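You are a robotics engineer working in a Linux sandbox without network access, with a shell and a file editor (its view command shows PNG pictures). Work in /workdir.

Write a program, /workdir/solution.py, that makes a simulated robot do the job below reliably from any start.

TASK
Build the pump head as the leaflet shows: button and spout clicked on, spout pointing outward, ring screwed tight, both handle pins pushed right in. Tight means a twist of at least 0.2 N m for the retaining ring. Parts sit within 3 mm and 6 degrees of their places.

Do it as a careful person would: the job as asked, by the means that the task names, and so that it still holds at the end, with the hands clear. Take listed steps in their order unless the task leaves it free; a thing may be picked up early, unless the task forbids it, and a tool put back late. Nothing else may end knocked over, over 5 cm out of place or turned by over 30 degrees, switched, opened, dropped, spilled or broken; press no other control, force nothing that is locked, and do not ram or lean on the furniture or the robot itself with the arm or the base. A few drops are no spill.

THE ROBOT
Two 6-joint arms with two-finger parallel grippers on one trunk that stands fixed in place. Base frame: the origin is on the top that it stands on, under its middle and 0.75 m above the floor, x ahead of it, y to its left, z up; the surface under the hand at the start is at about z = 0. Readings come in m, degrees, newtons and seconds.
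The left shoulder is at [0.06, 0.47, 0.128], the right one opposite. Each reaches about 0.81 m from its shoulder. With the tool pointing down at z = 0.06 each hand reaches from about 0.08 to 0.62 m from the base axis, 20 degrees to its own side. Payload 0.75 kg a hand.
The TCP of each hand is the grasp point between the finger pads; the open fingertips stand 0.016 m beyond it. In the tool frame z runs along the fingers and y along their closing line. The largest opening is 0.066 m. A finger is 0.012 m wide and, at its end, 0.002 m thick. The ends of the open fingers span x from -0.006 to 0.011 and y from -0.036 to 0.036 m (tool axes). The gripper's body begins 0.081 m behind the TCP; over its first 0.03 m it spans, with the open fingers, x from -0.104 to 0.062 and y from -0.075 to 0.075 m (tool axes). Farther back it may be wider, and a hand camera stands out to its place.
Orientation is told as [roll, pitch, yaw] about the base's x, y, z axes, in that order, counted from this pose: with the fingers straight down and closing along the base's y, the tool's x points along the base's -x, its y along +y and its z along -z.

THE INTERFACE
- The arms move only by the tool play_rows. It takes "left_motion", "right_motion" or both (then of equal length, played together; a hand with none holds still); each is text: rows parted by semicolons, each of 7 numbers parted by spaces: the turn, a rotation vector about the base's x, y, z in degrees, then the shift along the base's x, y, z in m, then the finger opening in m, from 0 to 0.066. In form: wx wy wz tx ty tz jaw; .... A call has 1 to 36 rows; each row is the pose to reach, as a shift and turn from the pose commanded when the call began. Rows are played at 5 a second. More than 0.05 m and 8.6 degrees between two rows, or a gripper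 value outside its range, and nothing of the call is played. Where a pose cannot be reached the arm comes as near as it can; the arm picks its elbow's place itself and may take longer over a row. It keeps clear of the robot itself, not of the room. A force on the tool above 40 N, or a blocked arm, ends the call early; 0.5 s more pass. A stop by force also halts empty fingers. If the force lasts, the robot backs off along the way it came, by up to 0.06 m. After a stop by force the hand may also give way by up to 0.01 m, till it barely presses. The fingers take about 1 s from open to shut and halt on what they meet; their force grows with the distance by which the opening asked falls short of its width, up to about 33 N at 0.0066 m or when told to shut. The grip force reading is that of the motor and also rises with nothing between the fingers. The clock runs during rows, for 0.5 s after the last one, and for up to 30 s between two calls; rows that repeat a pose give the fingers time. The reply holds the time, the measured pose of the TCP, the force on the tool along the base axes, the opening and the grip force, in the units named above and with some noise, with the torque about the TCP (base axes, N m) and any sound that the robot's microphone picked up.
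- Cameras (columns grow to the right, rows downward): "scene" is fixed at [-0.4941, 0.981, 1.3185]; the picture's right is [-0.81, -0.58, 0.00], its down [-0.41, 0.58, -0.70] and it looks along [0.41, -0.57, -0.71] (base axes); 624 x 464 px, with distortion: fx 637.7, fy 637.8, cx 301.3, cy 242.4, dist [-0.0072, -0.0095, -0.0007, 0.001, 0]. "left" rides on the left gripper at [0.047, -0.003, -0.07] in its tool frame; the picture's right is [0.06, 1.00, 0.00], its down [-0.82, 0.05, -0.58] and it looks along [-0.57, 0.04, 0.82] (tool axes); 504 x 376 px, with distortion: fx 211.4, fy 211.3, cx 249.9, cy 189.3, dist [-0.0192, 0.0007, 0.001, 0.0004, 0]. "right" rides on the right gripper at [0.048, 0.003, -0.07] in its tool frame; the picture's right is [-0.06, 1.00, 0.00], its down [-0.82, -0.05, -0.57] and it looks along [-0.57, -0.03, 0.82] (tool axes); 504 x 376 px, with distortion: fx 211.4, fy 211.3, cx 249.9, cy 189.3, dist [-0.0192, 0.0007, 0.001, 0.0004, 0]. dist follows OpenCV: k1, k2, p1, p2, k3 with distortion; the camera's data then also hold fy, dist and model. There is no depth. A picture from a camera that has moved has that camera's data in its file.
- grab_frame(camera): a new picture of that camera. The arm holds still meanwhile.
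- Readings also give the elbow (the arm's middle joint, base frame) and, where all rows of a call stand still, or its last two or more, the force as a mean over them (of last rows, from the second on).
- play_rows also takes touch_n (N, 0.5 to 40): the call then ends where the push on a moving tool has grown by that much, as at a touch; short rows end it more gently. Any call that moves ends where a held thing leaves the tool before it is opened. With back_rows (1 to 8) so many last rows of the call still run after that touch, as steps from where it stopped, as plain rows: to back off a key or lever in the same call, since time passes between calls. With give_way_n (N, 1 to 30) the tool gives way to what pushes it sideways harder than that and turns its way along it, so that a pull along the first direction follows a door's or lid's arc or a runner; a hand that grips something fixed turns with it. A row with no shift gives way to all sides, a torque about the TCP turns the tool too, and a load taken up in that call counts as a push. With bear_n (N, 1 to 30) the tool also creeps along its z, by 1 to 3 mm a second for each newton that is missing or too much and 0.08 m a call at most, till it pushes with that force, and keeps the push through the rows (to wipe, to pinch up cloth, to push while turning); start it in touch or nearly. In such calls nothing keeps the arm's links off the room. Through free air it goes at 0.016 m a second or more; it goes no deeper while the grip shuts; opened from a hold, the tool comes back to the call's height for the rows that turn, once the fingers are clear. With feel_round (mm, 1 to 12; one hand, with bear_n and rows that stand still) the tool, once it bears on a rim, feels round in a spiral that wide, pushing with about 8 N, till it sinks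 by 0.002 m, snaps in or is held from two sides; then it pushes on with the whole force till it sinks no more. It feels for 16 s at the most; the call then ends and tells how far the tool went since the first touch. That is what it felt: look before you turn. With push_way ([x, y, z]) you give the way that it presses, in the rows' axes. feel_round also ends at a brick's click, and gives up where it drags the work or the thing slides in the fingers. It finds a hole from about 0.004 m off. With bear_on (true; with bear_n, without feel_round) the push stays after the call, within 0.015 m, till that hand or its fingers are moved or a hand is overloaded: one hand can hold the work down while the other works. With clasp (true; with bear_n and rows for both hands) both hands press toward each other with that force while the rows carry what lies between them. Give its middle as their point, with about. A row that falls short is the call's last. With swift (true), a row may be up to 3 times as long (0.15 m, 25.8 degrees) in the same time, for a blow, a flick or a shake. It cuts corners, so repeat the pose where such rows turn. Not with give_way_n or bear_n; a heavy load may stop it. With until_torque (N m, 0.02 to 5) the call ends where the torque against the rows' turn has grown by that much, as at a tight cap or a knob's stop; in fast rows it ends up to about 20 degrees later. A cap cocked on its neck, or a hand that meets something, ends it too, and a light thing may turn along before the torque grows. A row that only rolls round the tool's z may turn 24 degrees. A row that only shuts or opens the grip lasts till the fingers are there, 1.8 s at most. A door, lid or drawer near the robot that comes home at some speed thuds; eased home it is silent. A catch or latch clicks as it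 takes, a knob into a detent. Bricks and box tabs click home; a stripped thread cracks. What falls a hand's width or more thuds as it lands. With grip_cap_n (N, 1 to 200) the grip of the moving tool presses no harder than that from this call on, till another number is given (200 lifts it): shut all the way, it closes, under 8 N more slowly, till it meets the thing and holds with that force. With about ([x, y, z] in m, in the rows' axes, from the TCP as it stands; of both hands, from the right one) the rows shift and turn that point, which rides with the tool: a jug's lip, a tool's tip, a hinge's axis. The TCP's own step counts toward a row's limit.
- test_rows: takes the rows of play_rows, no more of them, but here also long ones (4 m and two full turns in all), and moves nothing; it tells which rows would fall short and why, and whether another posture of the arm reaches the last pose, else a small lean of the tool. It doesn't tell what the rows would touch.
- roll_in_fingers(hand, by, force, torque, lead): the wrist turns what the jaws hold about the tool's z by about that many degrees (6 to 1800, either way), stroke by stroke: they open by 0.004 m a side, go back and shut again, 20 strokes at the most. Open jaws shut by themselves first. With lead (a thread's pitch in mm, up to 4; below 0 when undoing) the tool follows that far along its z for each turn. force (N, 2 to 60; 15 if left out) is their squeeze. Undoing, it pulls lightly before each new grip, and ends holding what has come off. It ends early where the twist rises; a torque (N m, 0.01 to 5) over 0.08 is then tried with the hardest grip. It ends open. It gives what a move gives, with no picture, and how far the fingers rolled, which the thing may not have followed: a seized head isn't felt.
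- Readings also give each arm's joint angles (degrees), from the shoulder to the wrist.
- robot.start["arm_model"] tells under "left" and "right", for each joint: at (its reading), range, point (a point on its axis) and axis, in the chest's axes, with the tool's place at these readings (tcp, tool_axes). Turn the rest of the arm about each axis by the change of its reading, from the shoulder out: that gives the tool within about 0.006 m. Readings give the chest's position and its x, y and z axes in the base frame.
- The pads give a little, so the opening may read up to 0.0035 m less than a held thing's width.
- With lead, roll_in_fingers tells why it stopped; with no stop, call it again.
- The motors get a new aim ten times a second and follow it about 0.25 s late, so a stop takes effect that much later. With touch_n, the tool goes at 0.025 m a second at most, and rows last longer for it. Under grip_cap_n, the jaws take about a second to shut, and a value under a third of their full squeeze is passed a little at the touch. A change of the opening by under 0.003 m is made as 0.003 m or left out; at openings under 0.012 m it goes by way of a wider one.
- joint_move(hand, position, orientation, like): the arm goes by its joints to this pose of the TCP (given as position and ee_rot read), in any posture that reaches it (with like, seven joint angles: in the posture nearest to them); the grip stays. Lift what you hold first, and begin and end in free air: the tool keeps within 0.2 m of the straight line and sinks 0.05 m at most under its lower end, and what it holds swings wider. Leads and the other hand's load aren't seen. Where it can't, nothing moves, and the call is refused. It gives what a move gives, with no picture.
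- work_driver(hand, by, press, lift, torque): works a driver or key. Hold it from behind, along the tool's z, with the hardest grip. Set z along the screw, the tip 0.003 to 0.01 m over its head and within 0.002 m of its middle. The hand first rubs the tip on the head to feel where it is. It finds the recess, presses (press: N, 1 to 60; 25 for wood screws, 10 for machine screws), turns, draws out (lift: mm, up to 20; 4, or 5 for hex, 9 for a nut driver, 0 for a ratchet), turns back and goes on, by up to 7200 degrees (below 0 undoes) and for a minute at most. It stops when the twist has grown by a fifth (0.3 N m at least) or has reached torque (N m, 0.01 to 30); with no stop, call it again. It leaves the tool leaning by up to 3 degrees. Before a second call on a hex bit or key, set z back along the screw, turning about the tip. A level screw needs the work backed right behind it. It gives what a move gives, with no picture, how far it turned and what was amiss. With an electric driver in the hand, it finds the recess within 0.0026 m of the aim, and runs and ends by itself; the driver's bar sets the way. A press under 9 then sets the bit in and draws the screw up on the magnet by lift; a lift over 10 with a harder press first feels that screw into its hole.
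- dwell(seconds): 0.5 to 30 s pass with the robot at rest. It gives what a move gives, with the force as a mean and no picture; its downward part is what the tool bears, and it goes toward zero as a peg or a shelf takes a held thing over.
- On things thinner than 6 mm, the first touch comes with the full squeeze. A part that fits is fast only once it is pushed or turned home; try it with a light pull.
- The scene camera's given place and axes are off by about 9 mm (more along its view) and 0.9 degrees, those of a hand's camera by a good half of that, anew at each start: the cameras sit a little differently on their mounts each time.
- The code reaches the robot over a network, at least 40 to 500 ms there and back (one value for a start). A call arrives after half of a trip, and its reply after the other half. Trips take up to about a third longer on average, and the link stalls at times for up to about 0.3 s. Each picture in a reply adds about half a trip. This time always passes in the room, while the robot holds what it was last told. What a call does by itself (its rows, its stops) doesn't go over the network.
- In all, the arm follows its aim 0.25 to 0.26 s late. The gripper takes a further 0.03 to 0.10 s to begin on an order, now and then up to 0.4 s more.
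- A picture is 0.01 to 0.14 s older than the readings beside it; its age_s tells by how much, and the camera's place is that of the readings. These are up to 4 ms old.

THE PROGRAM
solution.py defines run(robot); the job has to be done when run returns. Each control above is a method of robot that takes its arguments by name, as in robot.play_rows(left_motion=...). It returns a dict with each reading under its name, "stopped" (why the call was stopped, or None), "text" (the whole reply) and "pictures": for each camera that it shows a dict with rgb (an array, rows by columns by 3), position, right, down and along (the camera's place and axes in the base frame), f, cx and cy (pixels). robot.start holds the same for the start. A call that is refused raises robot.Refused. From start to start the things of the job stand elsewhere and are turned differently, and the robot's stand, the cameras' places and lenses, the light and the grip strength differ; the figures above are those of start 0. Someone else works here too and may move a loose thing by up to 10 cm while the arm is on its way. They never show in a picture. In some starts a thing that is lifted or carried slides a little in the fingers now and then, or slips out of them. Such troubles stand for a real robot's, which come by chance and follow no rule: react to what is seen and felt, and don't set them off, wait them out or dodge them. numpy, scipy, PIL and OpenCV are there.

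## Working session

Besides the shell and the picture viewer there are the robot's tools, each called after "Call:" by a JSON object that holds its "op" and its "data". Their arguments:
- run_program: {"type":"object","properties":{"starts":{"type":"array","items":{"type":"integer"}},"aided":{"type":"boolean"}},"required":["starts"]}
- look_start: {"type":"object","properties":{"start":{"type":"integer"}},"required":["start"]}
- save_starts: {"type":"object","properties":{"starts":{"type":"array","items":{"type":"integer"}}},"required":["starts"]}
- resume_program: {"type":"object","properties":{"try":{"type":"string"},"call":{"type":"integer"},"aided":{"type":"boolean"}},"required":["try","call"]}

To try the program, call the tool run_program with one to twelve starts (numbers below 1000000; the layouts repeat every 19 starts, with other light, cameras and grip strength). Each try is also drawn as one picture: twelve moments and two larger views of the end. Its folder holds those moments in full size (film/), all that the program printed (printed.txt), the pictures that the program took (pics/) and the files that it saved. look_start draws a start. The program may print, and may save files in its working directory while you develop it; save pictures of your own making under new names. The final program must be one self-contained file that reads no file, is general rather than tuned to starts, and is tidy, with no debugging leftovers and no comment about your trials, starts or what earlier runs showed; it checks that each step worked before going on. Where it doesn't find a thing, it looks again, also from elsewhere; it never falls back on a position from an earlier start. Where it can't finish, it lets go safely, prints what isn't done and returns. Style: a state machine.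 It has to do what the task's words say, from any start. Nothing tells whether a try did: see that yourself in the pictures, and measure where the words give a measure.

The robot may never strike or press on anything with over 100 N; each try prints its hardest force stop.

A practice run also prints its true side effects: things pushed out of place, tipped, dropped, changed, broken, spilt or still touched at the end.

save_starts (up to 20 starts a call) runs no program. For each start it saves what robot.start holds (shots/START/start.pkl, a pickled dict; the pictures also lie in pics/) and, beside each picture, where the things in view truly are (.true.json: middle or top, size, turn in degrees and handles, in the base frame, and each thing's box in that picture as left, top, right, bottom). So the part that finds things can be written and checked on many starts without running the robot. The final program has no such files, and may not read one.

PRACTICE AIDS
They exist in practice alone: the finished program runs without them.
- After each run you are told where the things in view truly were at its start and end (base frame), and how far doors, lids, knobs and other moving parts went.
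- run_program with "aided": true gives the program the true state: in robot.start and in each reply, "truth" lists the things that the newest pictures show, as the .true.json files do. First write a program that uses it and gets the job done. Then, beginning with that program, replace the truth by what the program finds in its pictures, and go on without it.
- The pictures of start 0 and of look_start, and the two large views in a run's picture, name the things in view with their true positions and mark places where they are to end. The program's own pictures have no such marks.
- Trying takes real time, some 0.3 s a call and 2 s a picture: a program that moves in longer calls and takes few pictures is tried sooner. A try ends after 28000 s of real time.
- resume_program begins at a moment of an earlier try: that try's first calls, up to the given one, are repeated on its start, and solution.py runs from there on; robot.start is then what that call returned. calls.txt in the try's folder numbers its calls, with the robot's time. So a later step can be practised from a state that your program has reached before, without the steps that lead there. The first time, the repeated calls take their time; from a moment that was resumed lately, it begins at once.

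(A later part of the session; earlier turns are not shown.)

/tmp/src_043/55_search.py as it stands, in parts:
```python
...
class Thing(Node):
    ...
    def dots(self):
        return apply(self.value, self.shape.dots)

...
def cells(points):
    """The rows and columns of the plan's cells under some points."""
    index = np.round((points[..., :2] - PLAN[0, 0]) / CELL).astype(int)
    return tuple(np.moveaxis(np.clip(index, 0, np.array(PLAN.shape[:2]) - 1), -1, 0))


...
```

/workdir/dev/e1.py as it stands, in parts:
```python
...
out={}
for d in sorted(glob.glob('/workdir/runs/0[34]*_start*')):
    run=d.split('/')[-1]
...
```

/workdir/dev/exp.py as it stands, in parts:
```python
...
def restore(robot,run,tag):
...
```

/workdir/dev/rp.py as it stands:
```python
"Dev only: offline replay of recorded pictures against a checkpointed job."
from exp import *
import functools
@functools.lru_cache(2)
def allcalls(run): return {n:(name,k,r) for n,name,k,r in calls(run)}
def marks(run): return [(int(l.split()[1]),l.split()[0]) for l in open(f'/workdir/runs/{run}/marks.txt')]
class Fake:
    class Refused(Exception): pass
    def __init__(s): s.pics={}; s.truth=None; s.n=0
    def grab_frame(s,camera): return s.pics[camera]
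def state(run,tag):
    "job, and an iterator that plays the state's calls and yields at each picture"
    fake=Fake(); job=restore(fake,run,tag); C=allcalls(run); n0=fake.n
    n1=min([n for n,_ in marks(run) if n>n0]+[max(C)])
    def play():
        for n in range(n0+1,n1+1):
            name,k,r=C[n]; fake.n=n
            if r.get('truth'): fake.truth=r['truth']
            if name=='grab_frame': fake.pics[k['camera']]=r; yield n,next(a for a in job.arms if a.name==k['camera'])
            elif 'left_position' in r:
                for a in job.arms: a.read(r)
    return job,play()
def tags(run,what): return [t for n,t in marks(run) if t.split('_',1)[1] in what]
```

View /workdir/v/all_scenes.png

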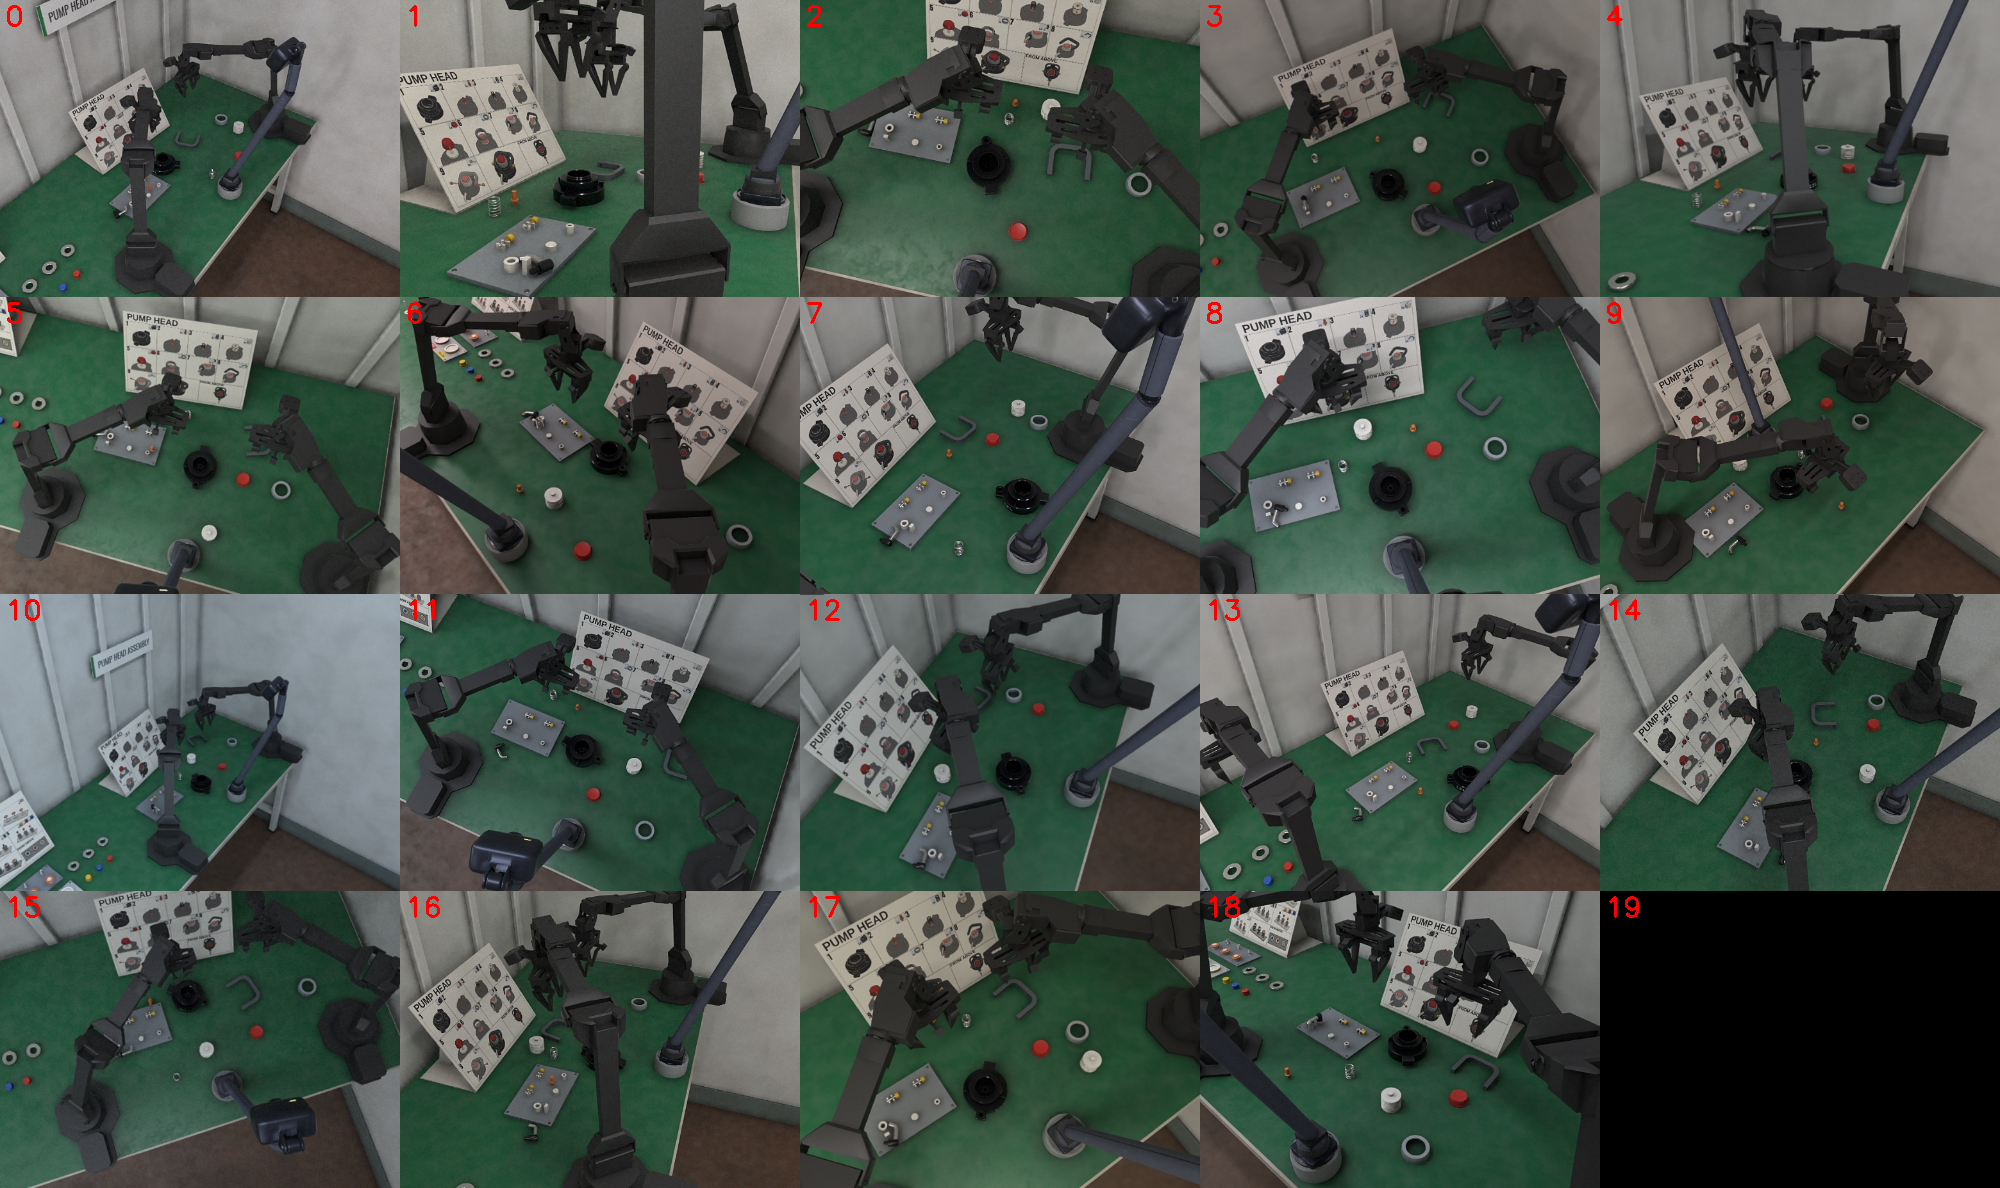

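```bash
cd /workdir; sed -n 1,200p src/55_search.py
```

```text
# ------------------------------------------------------------------------------------ finding the parts

SOLID = 0.15                                                 # the weight of a thing's area against its edges
LAYERS = (4 + 8 * np.arange(7)) * MM
UPSIDE_DOWN, ON_SIDE = turn(EX, 180), turn(EY, 90)
RESTS = {                                                    # the ways in which each part can lie
    'tray': [np.eye(4)], 'housing': [np.eye(4)], 'handle': [np.eye(4)],
    'bellows': [np.eye(4), ON_SIDE, turn(EY, 156)], 'ring': [np.eye(4), UPSIDE_DOWN],
    'button': [np.eye(4), UPSIDE_DOWN], 'valve': [np.eye(4), UPSIDE_DOWN, turn(EY, 73), turn(EY, 99)],
    'pin': [ON_SIDE, turn(EY, 80), UPSIDE_DOWN], 'spring': [np.eye(4), ON_SIDE],
    'spout': [np.eye(4), turn(EX, 90), turn(EX, -90), turn(EY, 174)],
}
CRADLES = {                                                  # where the tray is shaped to hold a part
    'pin': [shift(36, y, 16) @ turn(EX, 90) for y in (-46.5, 28.5)], 'valve': [shift(-35, -75, 9)],
    'spout': [shift(-12, 65, 10.5) @ turn(EZ, 180)], 'spring': [shift(-35, -10, 8)],
}
MIDDLE = np.array([0.27, 0, 0])                              # where both hands work with ease
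ROBOT = [(0, 0, 0.05), (0.045, 0.47, 0.105), (0.045, -0.47, 0.105)]   # its three feet: x, y, radius
ROUND = {'valve', 'spring', 'bellows', 'button', 'ring', 'pin'}
CLICKING = {'button', 'spout'}


class Thing(Node):
    """The tray or a part, where it was last seen."""

    def __init__(self, kind, M=np.eye(4), shape=None, handled=False):
        super().__init__(M)
        self.kind, self.shape, self.score = kind, shape or SHAPES[kind], 0.0
        self.lost, self.searches, self.misses = True, 0, 0
        self.unfit = kind in CLICKING                        # known not to be home, whatever the pictures show
        self.mirages = []                                    # the places at which it was sought in vain
        self.last_seen, self.handled = MIDDLE, handled       # where it last surely was; whether a hand was at it

    def centre(self):
        return apply(self.value, self.shape.centre)

    def dots(self):
        return apply(self.value, self.shape.dots)

    def among(self, places):
        return any(np.linalg.norm(place - self.centre()) < 0.012 for place in places)

    def spun(self, degrees):
        """Its pose if it were turned about the upright through its middle."""
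        middle = self.value[:3, 3] if self.kind == 'housing' else self.centre()
        return pose(p=middle) @ turn(EZ, degrees) @ pose(p=-middle) @ self.value

    def lowest(self):
        return apply(self.value, self.shape.corners)[:, 2].min()

    def clearness(self):
        """How well its outline can show; that of a spring which has fallen over is mostly gaps."""
        return 0.65 if self.kind == 'spring' and self.handled and abs(self.value[2, 2]) < 0.7 else 1

    def resting(self, loose=10, sinking=0.7):
        """The tie that keeps it near where it is, and level on the mat if it stands there on a flat side."""
        level = pose(exp_turn(np.cross(self.value[:3, 2], EZ) * np.sign(self.value[2, 2]))) @ self.value
        level[:3, 3] = self.value[:3, 3]
        if abs(self.value[2, 2]) < 0.99 or self.kind == 'spout' or self.kind == 'handle' and self.handled:
            return tie(self, self.value.copy(), [loose, loose, 4, 8, 8, 15])
        on_mat = self.lowest() < (15 if self.shape.radius > 0.04 else 4) * MM
        level[2, 3] -= apply(level, self.shape.corners)[:, 2].min() * on_mat
        return tie(self, level, [loose, loose, sinking if on_mat else 4, 0.4, 0.4, 15])


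def laid(shape, M):
    """The pose in which a shape, turned as by M, lies on the mat at the origin."""
    return pose(p=-apply(M, shape.centre) * [1, 1, 0] - apply(M, shape.corners)[:, 2].min() * EZ) @ M


def cells(points):
    """The rows and columns of the plan's cells under some points."""
    index = np.round((points[..., :2] - PLAN[0, 0]) / CELL).astype(int)
    return tuple(np.moveaxis(np.clip(index, 0, np.array(PLAN.shape[:2]) - 1), -1, 0))


def disc(radius):
    return cv2.getStructuringElement(cv2.MORPH_ELLIPSE, (2 * int(radius / CELL) + 1,) * 2)


def footprint(thing):
    """1 in the plan's cells under a thing, else 0."""
    outline = cv2.convexHull(np.stack(cells(apply(thing.value, thing.shape.corners))[::-1], 1).astype(np.int32))
    return cv2.fillConvexPoly(np.zeros(PLAN.shape[:2], np.uint8), outline, 1)


def layers(views, paints, known, heights=LAYERS):
    """How well each cell of each layer suits each of the paints, by all views in which no known thing hides it."""
    total = np.zeros((len(heights),) + PLAN.shape[:2] + (len(paints) + 1,), np.float32)
    for view in views:
        C = inverse(view.camera.value)
        hiding = [t.shape.triangles(C @ t.value)[(t.shape.paint == PAINTS.index('white')) | (t.kind != 'tray')]
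                  for t in known]
        weight = view.beside(np.vstack([view.covers] + hiding)) * ramp(view.steepness(), 0.45, 1) ** 2
        image = np.dstack([view.paints()[..., paints] * weight[..., None], 255 * weight])
        for layer, height in zip(total, heights):
            layer += view.plan(image, height)
    return (total[..., :-1] + 3) / (total[..., -1:] + 10)


def open_ground(views, known):
    """1 in the cells that are not under the robot, the leaflet or anything else large and unknown."""
    blocked = (layers(views, [PAINTS.index('green')], [], [0])[0, ..., 0] < 0.5).astype(np.uint8)
    for thing in known:
        blocked &= 1 - footprint(thing)
    blocked = cv2.morphologyEx(blocked, cv2.MORPH_OPEN, np.ones((61, 61), np.uint8))
    for x, y, radius in ROBOT:
        blocked[np.hypot(*(PLAN - [x, y]).T).T < radius] = 1
    return 1 - blocked


def guesses(kind, views, known, allowed):
    """For each way to lie, the poses at which a part's paints best fill its shape and end at its outline."""
    shape = SHAPES[kind]
    paints, paint = np.unique(shape.paint[shape.dot_face], return_inverse=True)
    volume = layers(views, paints, known)
    steps = np.array(volume.strides) // volume.itemsize
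    likely = (volume[..., np.bincount(paint).argmax()] > 0.35).any(0).astype(np.uint8)
    places = cv2.dilate(likely, disc(0.04 if kind in ('handle', 'ring', 'spout') else 0.01)) & allowed
    stride = 4 if kind == 'tray' else 2 if shape.radius > 0.02 else 1
    rows, columns = np.array(np.nonzero(places[::stride, ::stride])) * stride
    raised = sum((footprint(t)[rows, columns] for t in known if t.kind == 'tray'), 0 * rows)
    spots = np.c_[PLAN[rows, columns], raised * 8 * MM]
    flat = np.c_[raised, rows, columns] @ steps[:3]
    for rest in RESTS[kind] if len(rows) else []:
        spins, poses, scores = 1 if kind in ROUND and abs(rest[2, 2]) > 0.99 else 24, [], []
        for yaw in np.arange(spins) * 360 / spins:
            M = laid(shape, turn(EZ, yaw) @ rest)
            inner = apply(M, shape.dots)
            halo = inner + 9 * MM * unit(shape.normals[shape.dot_face] @ M[:3, :3].T * [1, 1, 0])
            clear = shape.few[cKDTree(inner[:, :2]).query(halo[shape.few, :2])[0] > 7 * MM]
            filled = []
            for points, k in ((inner, shape.few), (halo, clear)):
                layer = np.abs(points[k, 2:] - LAYERS[:-1]).argmin(1)
                offsets = np.c_[layer, np.round(points[k, :2] / CELL).astype(int), paint[k]] @ steps
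                filled.append(volume.take(flat[:, None] + offsets, mode='clip').mean(1))
            poses.append(M)
            scores.append(filled[0] - 0.8 * filled[1])
        scores, yaws = np.array(scores), np.arange(spins) * 360 / spins
        for _ in range(6 if spins == 1 or shape.radius > 0.04 else 14):
            i, j = np.unravel_index(scores.argmax(), scores.shape)
            yield scores[i, j], pose(p=spots[j]) @ poses[i]
            alike = abs((yaws - yaws[i] + 180) % 360 - 180) < 25
            scores[np.ix_(alike, np.linalg.norm(spots - spots[j], axis=1) < 0.6 * shape.radius)] = -1


def relief(known):
    """The height of the known things over each of the plan's cells."""
    heights, dots = np.zeros(PLAN.shape[:2], np.float32), np.vstack([t.dots() for t in known])
    np.maximum.at(heights, cells(dots), dots[:, 2])
    return cv2.morphologyEx(heights, cv2.MORPH_CLOSE, np.ones((3, 3)))


def perches(sought, views, known, most=120):
    """Poses at any tilt, near where a part was lost, in which it best fills what the views show of its paints."""
    shape, heights, reach = sought.shape, (np.arange(-20, 45) + 0.5) * 2 * CELL, 30
    paints, paint = np.unique(shape.paint[shape.dot_face], return_inverse=True)
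    rows, columns = (np.clip(c + 2 * np.arange(-50, 51), 0, n - 1) for c, n in zip(cells(sought.last_seen), PLAN.shape))
    volume = np.zeros((len(heights), len(rows), len(columns), len(paints)), np.float32)
    for k in np.flatnonzero((heights > 0) & (heights < 0.1)):
        layer = sum(layers(views, paints, hiding, heights[k:k + 1])[0][rows][:, columns] for hiding in (known, []))
        volume[k] = layer - 0.8 * cv2.blur(layer, (25, 25)).reshape(layer.shape)
    volume[heights[:, None, None] < cv2.erode(relief(known), np.ones((5, 5)))[rows][:, columns]] = -1
    volume, found = np.moveaxis(volume, -1, 0).copy(), []
    for k, spin in itertools.product(range(180), [0] if sought.kind in ROUND else range(0, 360, 15)):
        M = turn(EZ, 137.5 * k) @ turn(EY, np.arccos(1 - k / 90) / DEG) @ turn(EZ, spin) @ pose(p=-shape.centre)
        if M[2, 2] > {'handle': 0.5, 'spring': 0, 'bellows': -0.6}.get(sought.kind, -1):     # alike both ways up
            steps = np.round(apply(M, shape.dots[shape.few[::2]]) / (2 * CELL)).astype(int) + 20
            filling = sum(volume[p, z:z + 21, x:x + 2 * reach + 1, y:y + 2 * reach + 1]
                          for p, (x, y, z) in zip(paint[shape.few[::2]], steps))
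            z, x, y = np.unravel_index(filling.argmax(), filling.shape)
            found.append((-filling.max(), pose(p=[*PLAN[rows[x + 20], columns[y + 20]], heights[z + 20]]) @ M))
    return [M for _, M in sorted(found, key=first)[:most]]


def find(sought, views, known, allowed, hints=()):
    """The likeliest place of a thing, tried against the pictures' edges; None if there is none.

    Hints are further poses to try, each with a liking for it."""
    kind = sought.kind
    free = allowed * np.prod([1 - footprint(t) for t in known if t.kind not in ('tray', 'handle')], 0, np.uint8)
    tidy = not sought.handled                                # then it lies the usual way up, and likely in its cradle
    trials = [(0.2 * filling - 0.08 * (tidy and kind != 'spout' and abs(M[2, 2] - RESTS[kind][0][2, 2]) > 0.3), M)
              for filling, M in guesses(kind, views, known, free)]
    trials += [(0.15, tray.value @ M) for tray in known if tidy and tray.kind == 'tray' for M in CRADLES.get(kind, [])]
    trials += hints
    tried, fitted, twins = [], [], [t.centre() for t in known if t.kind == kind]
    for liking, M in trials:
        thing = Thing(kind, M, sought.shape, sought.handled)
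        sights = sights_of(thing, views, known)
        if sights and not thing.among(twins):
            shifts = grid((6, 1.5), (6, 1.5), (3 * (kind in ('pin', 'spout')), 3)) * MM
            tried.append((slide(sights, [M], shifts) + liking, liking, sights))
    for _, liking, sights in sorted(tried, key=lambda t: -t[0])[:6]:
        thing = sights[0].node
        tilt, low = angle(thing.value[:3, 2], EZ), thing.lowest() * (thing.lowest() > 14 * MM)
        adjust(sights, [thing.resting()], (5, 3, 2))
        unlike = ramp(np.mean(paint_marks(sights) + [0]), 0.45, 0.2)
        thing.score = mean_score(sights) / thing.clearness() - 0.15 * thing.among(sought.mirages) - 0.25 * unlike
        risen, tipped = abs(thing.lowest() - low - 5 * MM) / MM, abs(angle(thing.value[:3, 2], EZ) - tilt)
```

```bash
cd /workdir; python3 - <<'E'
import cv2,numpy as np,glob
fs=sorted(glob.glob('runs/043_start93/pics/0*_right.png'))[:8]
print(fs)
ims=[cv2.imread(f) for f in fs]
cv2.imwrite('v/s93.png',np.vstack([np.hstack(ims[k:k+4]) for k in (0,4)]))
E
```

```text
['runs/043_start93/pics/000_right.png', 'runs/043_start93/pics/037_right.png', 'runs/043_start93/pics/041_right.png', 'runs/043_start93/pics/045_right.png', 'runs/043_start93/pics/049_right.png', 'runs/043_start93/pics/053_right.png', 'runs/043_start93/pics/057_right.png', 'runs/043_start93/pics/061_right.png']
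```

View /workdir/v/s93.png

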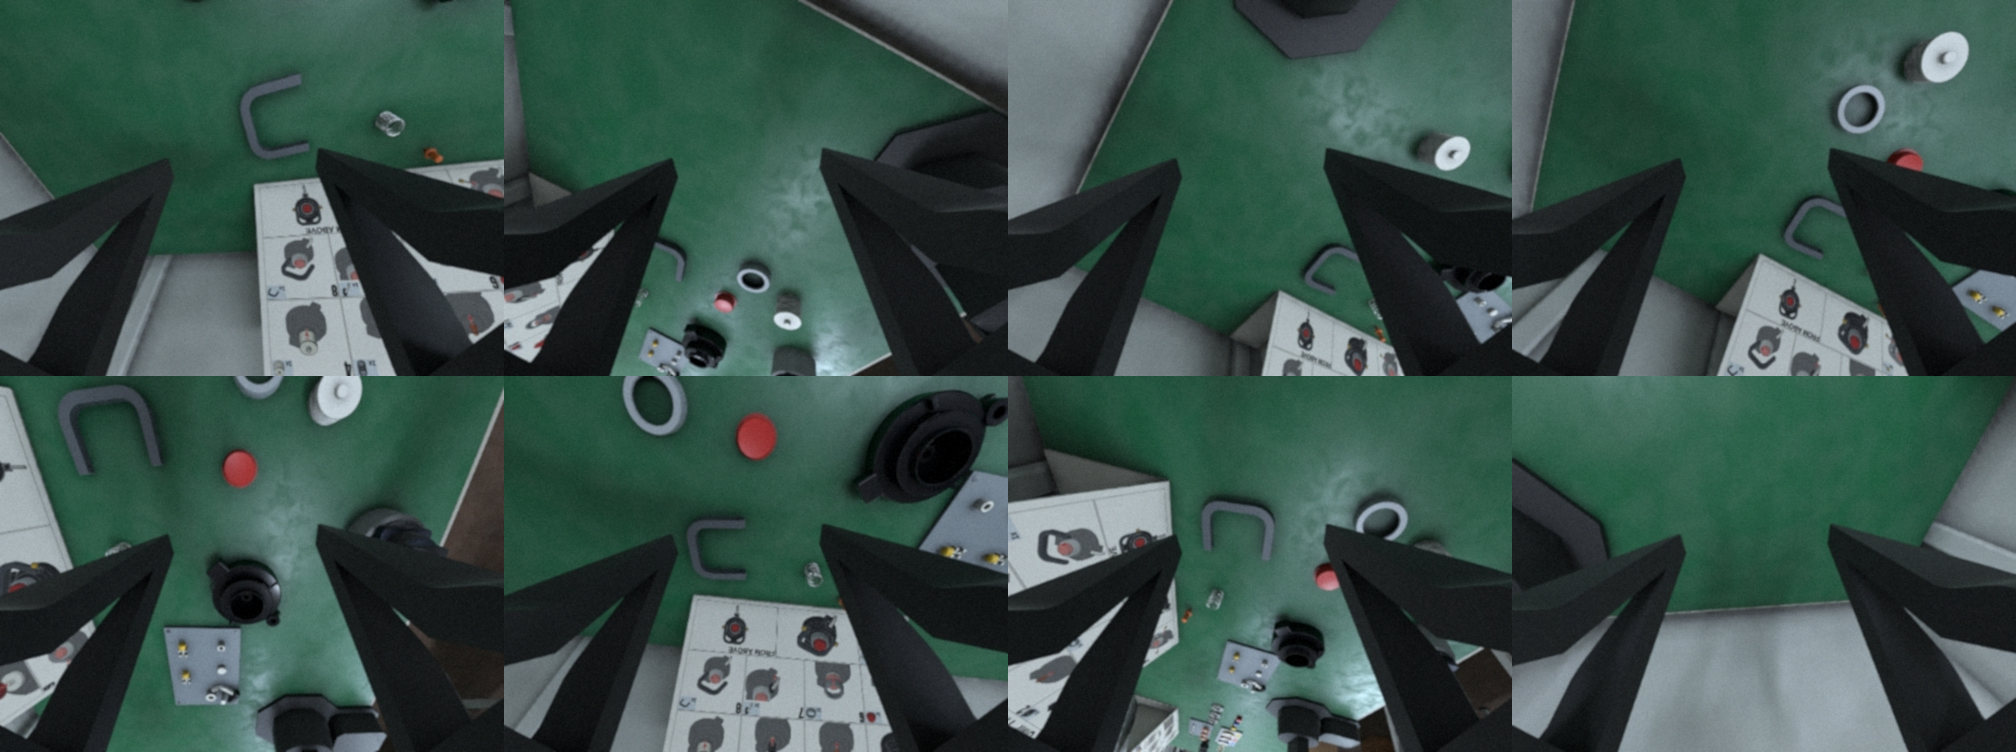

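```bash
cd /workdir; grep -n "PLAN\b" src/*.py | head -8; grep -n "def plan" -A16 src/40_views.py; grep -n "def steepness" -A8 src/40_views.py; cat dev/w1.py; grep -n "def calls" -A14 dev/spy.py; cat dev/runner.py
```

```text
src/40_views.py:5:PLAN = np.stack(np.meshgrid(np.arange(-0.14, 0.72, CELL), np.arange(-0.7, 0.7, CELL), indexing='ij'), -1)
src/40_views.py:97:        cell = np.array([[0, CELL, PLAN[0, 0, 0]], [CELL, 0, PLAN[0, 0, 1]], [0, 0, height], [0, 0, 1]])
src/40_views.py:98:        return cv2.warpPerspective(image, self.lens @ inverse(self.camera.value)[:3] @ cell, PLAN.shape[1::-1],
src/55_search.py:73:    index = np.round((points[..., :2] - PLAN[0, 0]) / CELL).astype(int)
src/55_search.py:74:    return tuple(np.moveaxis(np.clip(index, 0, np.array(PLAN.shape[:2]) - 1), -1, 0))
src/55_search.py:84:    return cv2.fillConvexPoly(np.zeros(PLAN.shape[:2], np.uint8), outline, 1)
src/55_search.py:89:    total = np.zeros((len(heights),) + PLAN.shape[:2] + (len(paints) + 1,), np.float32)
src/55_search.py:108:        blocked[np.hypot(*(PLAN - [x, y]).T).T < radius] = 1
95:    def plan(self, image, height):
96-        """An image of this view, laid on the level plane at a height."""
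97-        cell = np.array([[0, CELL, PLAN[0, 0, 0]], [CELL, 0, PLAN[0, 0, 1]], [0, 0, height], [0, 0, 1]])
98-        return cv2.warpPerspective(image, self.lens @ inverse(self.camera.value)[:3] @ cell, PLAN.shape[1::-1],
99-                                   flags=cv2.INTER_LINEAR | cv2.WARP_INVERSE_MAP)
100-
101-    def edge_peaks(self, uv, normal, reach):
102-        """Offsets and strengths of the edges that cross the normals within reach pixels of uv."""
103-        gx, gy, noise = self.slopes()
104-        steps = np.arange(-reach - 1, reach + 1.01, 0.5)
105-        at = uv[:, None] + steps[:, None] * normal[:, None]
106-        gx, gy, nx, ny = sample(gx, at), sample(gy, at), normal[:, 0, None, None], normal[:, 1, None, None]
107-        across = cv2.GaussianBlur(np.linalg.norm(gx * nx + gy * ny, axis=2), (3, 1), 0)
108-        along = np.linalg.norm(gx * ny - gy * nx, axis=2)
109-        a, b, c = across[:, :-2], across[:, 1:-1], across[:, 2:]
110-        offset = steps[1:-1] + 0.25 * (a - c) / np.minimum(a - 2 * b + c, -1e-6)
111-        strength = np.maximum(b - 0.7 * along[:, 1:-1] - 1.5 * noise, 0) * ((b >= a) & (b > c))
48:    def steepness(self):
49-        """For each pixel, the steepness of its ray: 1 straight down, 0 for a level or rising ray."""
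50-        x, y = (np.float32((np.arange(n) - c) / f) for n, c, f in zip(self.size, self.middle, self.focal))
51-        a, b, c = np.float32(-self.camera.value[2, :3])
52-        return np.maximum(a * x + b * y[:, None] + c, 0) / np.sqrt(x ** 2 + y[:, None] ** 2 + 1)
53-
54-    def tones(self):
55-        """The smoothed picture on a square-root scale, which evens out light and shade."""
56-        return np.sqrt(cv2.GaussianBlur(self.rgb.astype(np.float32), (0, 0), 0.7) + 4)
"Dev only: replays the watches of recorded inserts and compares with the truth."
from rp import *
from w2 import zoom
from multiprocessing import Pool
def errors(job,arm):
    k=job.part.kind; T=true(job.robot,NAME[k]); H=true(job.robot,'housing')
    if not T or not H: return None
    P=job.pump.value; h=apply(P,SHAPES['housing'].centre); est=arm.load.centre()-h
    t=min(T,key=lambda t:np.linalg.norm(np.array(t[0])-H[0][0]-est))
    Rt=turn(EZ,H[0][1]-90)[:3,:3]
    e=(P[:3,:3].T@est-Rt.T@(np.array(t[0])-H[0][0]))/MM
    return e,angle(arm.load.value[:3,2],P[:3,2]),t[2],(heading(P[:3,0])-H[0][1]+90+180)%360-180 if k in ROUND else (heading(arm.load.value[:3,0])-heading(P[:3,0])-t[1]+H[0][1]+180)%360-180
def one(a):
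    run,t=a; job,it=state(run,t); arm=job.option.arm; out=[]; last=None; count=0
    if not arm.load: return out
    if RESET: arm.taken=arm.held=nudge(arm.grip.held,gap(arm.taken,arm.grip.held)*[1,0,1,0,0,0]*(abs(gap(arm.taken,arm.grip.held)[4])<1.5*DEG))
    for t_ in job.fitted:
        if t_.kind=='ring' and job.part.kind!='ring': job.fitted[t_]=shift(z=46.5); job.reshape()
    job.lookout=None
    for n,a in it:
        try:
            if a is arm.other and last==(n-1,arm):
                if count==0: job.fit(job.pump,[a.look()],25,turns=range(-6,7,2))
                GAIN.clear(); t0=time.time(); vs=job.watch(arm,[6,1.5,0.5][min(count,2)]); count+=1; e=errors(job,arm)
                out.append((run[-7:],n,job.part.kind,job.off(arm.load,job.option.seat)[2],e,np.array(SC),np.array(GAIN[-2:]),gap(arm.held,arm.grip.held)/UNITS,time.time()-t0))
                if n in PIC: snap(job,vs,f'/workdir/v/w{n}'); cv2.imwrite(f'/workdir/v/z{n}.png',zoom(job,vs,arm,40,5))
                if count>=MAXN: break
        except Trouble as e: out.append((run,n,str(e))); break
        last=n,a
    return out
GAIN=[]; _im=core.improve
def improve(sights,ties,search,margin,judges):
    s=mean_score(judges); r=_im(sights,ties,search,margin,judges); GAIN.append(mean_score(judges)-s); SC[:]=[x.score for x in sights if x.weight]; return r
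core.improve=improve; SC=[]
RESET=False; MAXN=int(os.environ.get('N',5)); PIC=[int(x) for x in os.environ.get('PIC','').split()]
if __name__=='__main__':
    kinds=[a for a in sys.argv[1:] if a in NAME] or list(NAME); runs=[a for a in sys.argv[1:] if '_start' in a]
    jobs=[(r,t) for r in runs for t in tags(r,['insert']) if restore(None,r,t).part.kind in kinds]
    E=[]
    with Pool(2) as p:
        for out in p.imap(one,jobs):
            for o in out:
                if len(o)==3: print(*o)
                elif o[4] is None: print(*o[:3])
                elif E.append(np.r_[o[4][0],(o[4][1]-o[4][2]),o[4][3]]) or not os.environ.get('Q'): print('%s %d %-7s out %5.1f err %s tilt %4.1f/%d yaw %4.1f sc %s gain %s held %s'%(*o[:4],o[4][0].round(1),*o[4][1:],(o[5]*100).astype(int),(o[6]*100).astype(int),o[7][[0,2,4,5]].round(1)))
    E=abs(np.array(E)); print(len(E),'med',np.median(E,0),'p80',np.percentile(E,80,0),'p95',np.percentile(E,95,0))
12:def calls(run):
13-    f=open(f'/workdir/runs/{run}/calls.pkl','rb')
14-    while True:
15-        try: yield pickle.load(f)
16-        except EOFError: return
"Dev only: runs the state machine with a checkpoint before each state and a log in log.txt."
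from exp import *
import traceback
def tr(robot,name):
    return ' '.join('(%d %d %d y%d t%d)'%(*np.round(np.array(c)/MM),y,t) for c,y,t,_ in true(robot,name))
LAST={}
def instrument(job,log):
    def wrap(name,after):
        f=getattr(Job,name)
        def g(self,*a,**k):
            try: r=f(self,*a,**k)
            except Trouble as e: log('   ',name,'!!',e,after(self,a,None)); raise
            log('   ',name,after(self,a,r)); return r
        setattr(Job,name,g)
    sh,fi,im=core.shown,core.find,core.improve
    def shown(t,sights):
        LAST['shown']='sc %s paint %.2f'%(np.array([s.score for s in sights if s.weight]),np.mean(paint_marks(sights)+[0])); return sh(t,sights)
    def find(*a):
        r=fi(*a); LAST['find']=r.score if r else -1; return r
    def improve(sights,*a):
        r=im(sights,*a); LAST['scores']=np.array([s.score for s in sights if s.weight]); return r
    core.shown,core.find,core.improve=shown,find,improve
    def pic(b,views,name):
        if PICS[0]: snap(b,views,'p%04d_%s'%(b.robot.n,name),2)
    def fitlog(b,a,r):
        t=a[0]
        if t.lost: snap(b,a[1],'lost%04d_%s'%(b.robot.n,t.kind),2)
        return '%s %s at %s yaw %d true %s'%(t.kind,LAST.pop('shown',''),(t.centre()/MM).round(),heading(t.value[:3,0]),tr(b.robot,NAME.get(t.kind,t.kind)))
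    wrap('fit',fitlog)
    def watchlog(b,a,r):
        if r: pic(b,r,'watch')
        return '%d %s sc %s true %s | %s'%(b.robot.n,b.off(a[0].load,b.option.seat).round(1) if a[0].load else '',LAST.get('scores'),tr(b.robot,NAME[b.part.kind]),tr(b.robot,'housing'))
    wrap('watch',watchlog)
    wrap('take',lambda b,a,r:'%s %s w %.1f z %s held %s'%(a[0].name,a[1].kind,a[0].opening,a[0].pose()[:3,2],(gap(a[0].held,a[2].held)/UNITS).round(1) if a[0].load else ''))
    def mlog(b,a,r):
        t=a[0]; snap(b,a[1],'m%04d_%s'%(b.robot.n,t.kind),2); off=min((b.off(t,s) for s in FITS[t.kind].seats),key=lambda o:np.linalg.norm(o[:3]))
        return '%s off %s %s true %s | %s'%(t.kind,off.round(1),LAST.pop('shown',''),tr(b.robot,NAME[t.kind]),tr(b.robot,'housing'))
    wrap('measure',mlog)
    wrap('locate',lambda b,a,r:'%s lost %s sc %.2f at %s z %s true %s'%(a[0].kind,a[0].lost,LAST['find'],(a[0].centre()/MM).round(),a[0].value[:3,2],tr(b.robot,NAME.get(a[0].kind,a[0].kind))))
    wrap('press_home',lambda b,a,r:'%s'%r)
    wrap('screw_stroke',lambda b,a,r:'%s'%r)
PICS=[0]
def traced(state,log):
    def f():
        try: return state()
        except Trouble: raise
        except Exception: log('CRASH',traceback.format_exc()); print('CRASH'); raise
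    f.__name__=state.__name__; return f
def go(robot,run=None,tag=None,until=None,pics=0,before=None):
    robot=Spy(robot); f=open('log.txt','w'); PICS[0]=pics
    def log(*a): print(*a,file=f,flush=True)
    job=restore(robot,f'{run}_start{here()}',tag) if run else Job(robot); instrument(job,log)
    state=getattr(job,tag.split('_',1)[1]) if run else job.survey
    if before: state=before(job) or state
    real=sys.stdout
    class Tee:
        def write(s,x): real.write(x); f.write(x); f.flush()
        def flush(s): pass
    sys.stdout=Tee()
    try:
        while state:
            name=state.__name__
            if name!='choose': log('==',robot.n,'t',robot.last.get('clock'),name,job.steps[:1]); save(job,f'{robot.n}_{name}')
            if until and until(job,name): break
            state=job.advance(traced(state,log))
    except Exception: log(traceback.format_exc()); print(traceback.format_exc()[-400:])
    sys.stdout=real
def dropping(plan,seed=0):
    "dev hook: lets each listed kind fall once near the pump; plan = {kind: (least, most) mm from the place over its seat}"
    rng=np.random.default_rng(seed); real=Job.insert; plan=dict(plan)
    def insert(self):
        k=self.part.kind
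        if k not in plan: return real(self)
        r=rng.uniform(*plan.pop(k)); a=rng.uniform(0,2*np.pi); arm=self.option.arm; self.park(arm.other)
        for _ in range(8):
            M=shift(r*np.cos(a),r*np.sin(a))@self.pump.value@self.option.above; a+=0.8
            if arm.joints(M) is not None: break
        self.travel(arm,M); t=arm.drop(); arm.fingers(OPEN); print('DROP',k,round(r),file=open('drops.txt','a'))
        raise Lost(t)
    Job.insert=insert
```

```bash
cd /workdir/dev; export OMP_NUM_THREADS=1 OPENBLAS_NUM_THREADS=1 PYTHONPATH=.:$PYTHONPATH; cat > e3.py <<'E'
from rp import *
import glob
R={}
for d in sorted(glob.glob('/workdir/runs/0[34]*_start*')):
    run=d.split('/')[-1]
    if os.path.exists(d+'/state_48_arrange.pkl') and run[:3]>='038': R[int(run.split('start')[1])%19]=run
print(R); ims=[]
for l in range(19):
    job=restore(None,R[l],'48_arrange'); im=cv2.cvtColor(job.ground*200,cv2.COLOR_GRAY2BGR)
    for t in job.things: im[cells(t.dots())]=(0,0,255)
    for y in (0.58,-0.58,0.64,-0.64): im[:,cells(np.array([0,y]))[1]]=(255,0,0)
    im[cells(np.array([0.06,0]))[0]]=(255,0,0)
    im=cv2.resize(im[::-1,::-1],(490,301),interpolation=cv2.INTER_AREA); cv2.putText(im,str(l),(5,25),0,0.9,(0,255,0),2); ims.append(np.pad(im,((3,3),(3,3),(0,0)),constant_values=255))
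ims.append(ims[0]*0)
cv2.imwrite('/workdir/v/grounds.png',np.vstack([np.hstack(ims[k:k+4]) for k in range(0,20,4)]))
E
python3 e3.py
```

```text
{2: '039_start59', 3: '040_start60', 4: '043_start80', 5: '043_start81', 6: '043_start82', 7: '043_start83', 8: '043_start84', 9: '043_start85', 10: '043_start86', 11: '043_start87', 12: '043_start88', 13: '039_start51', 14: '039_start52', 15: '039_start53', 16: '039_start54', 17: '043_start93', 18: '039_start56', 0: '039_start57', 1: '042_start77'}
```

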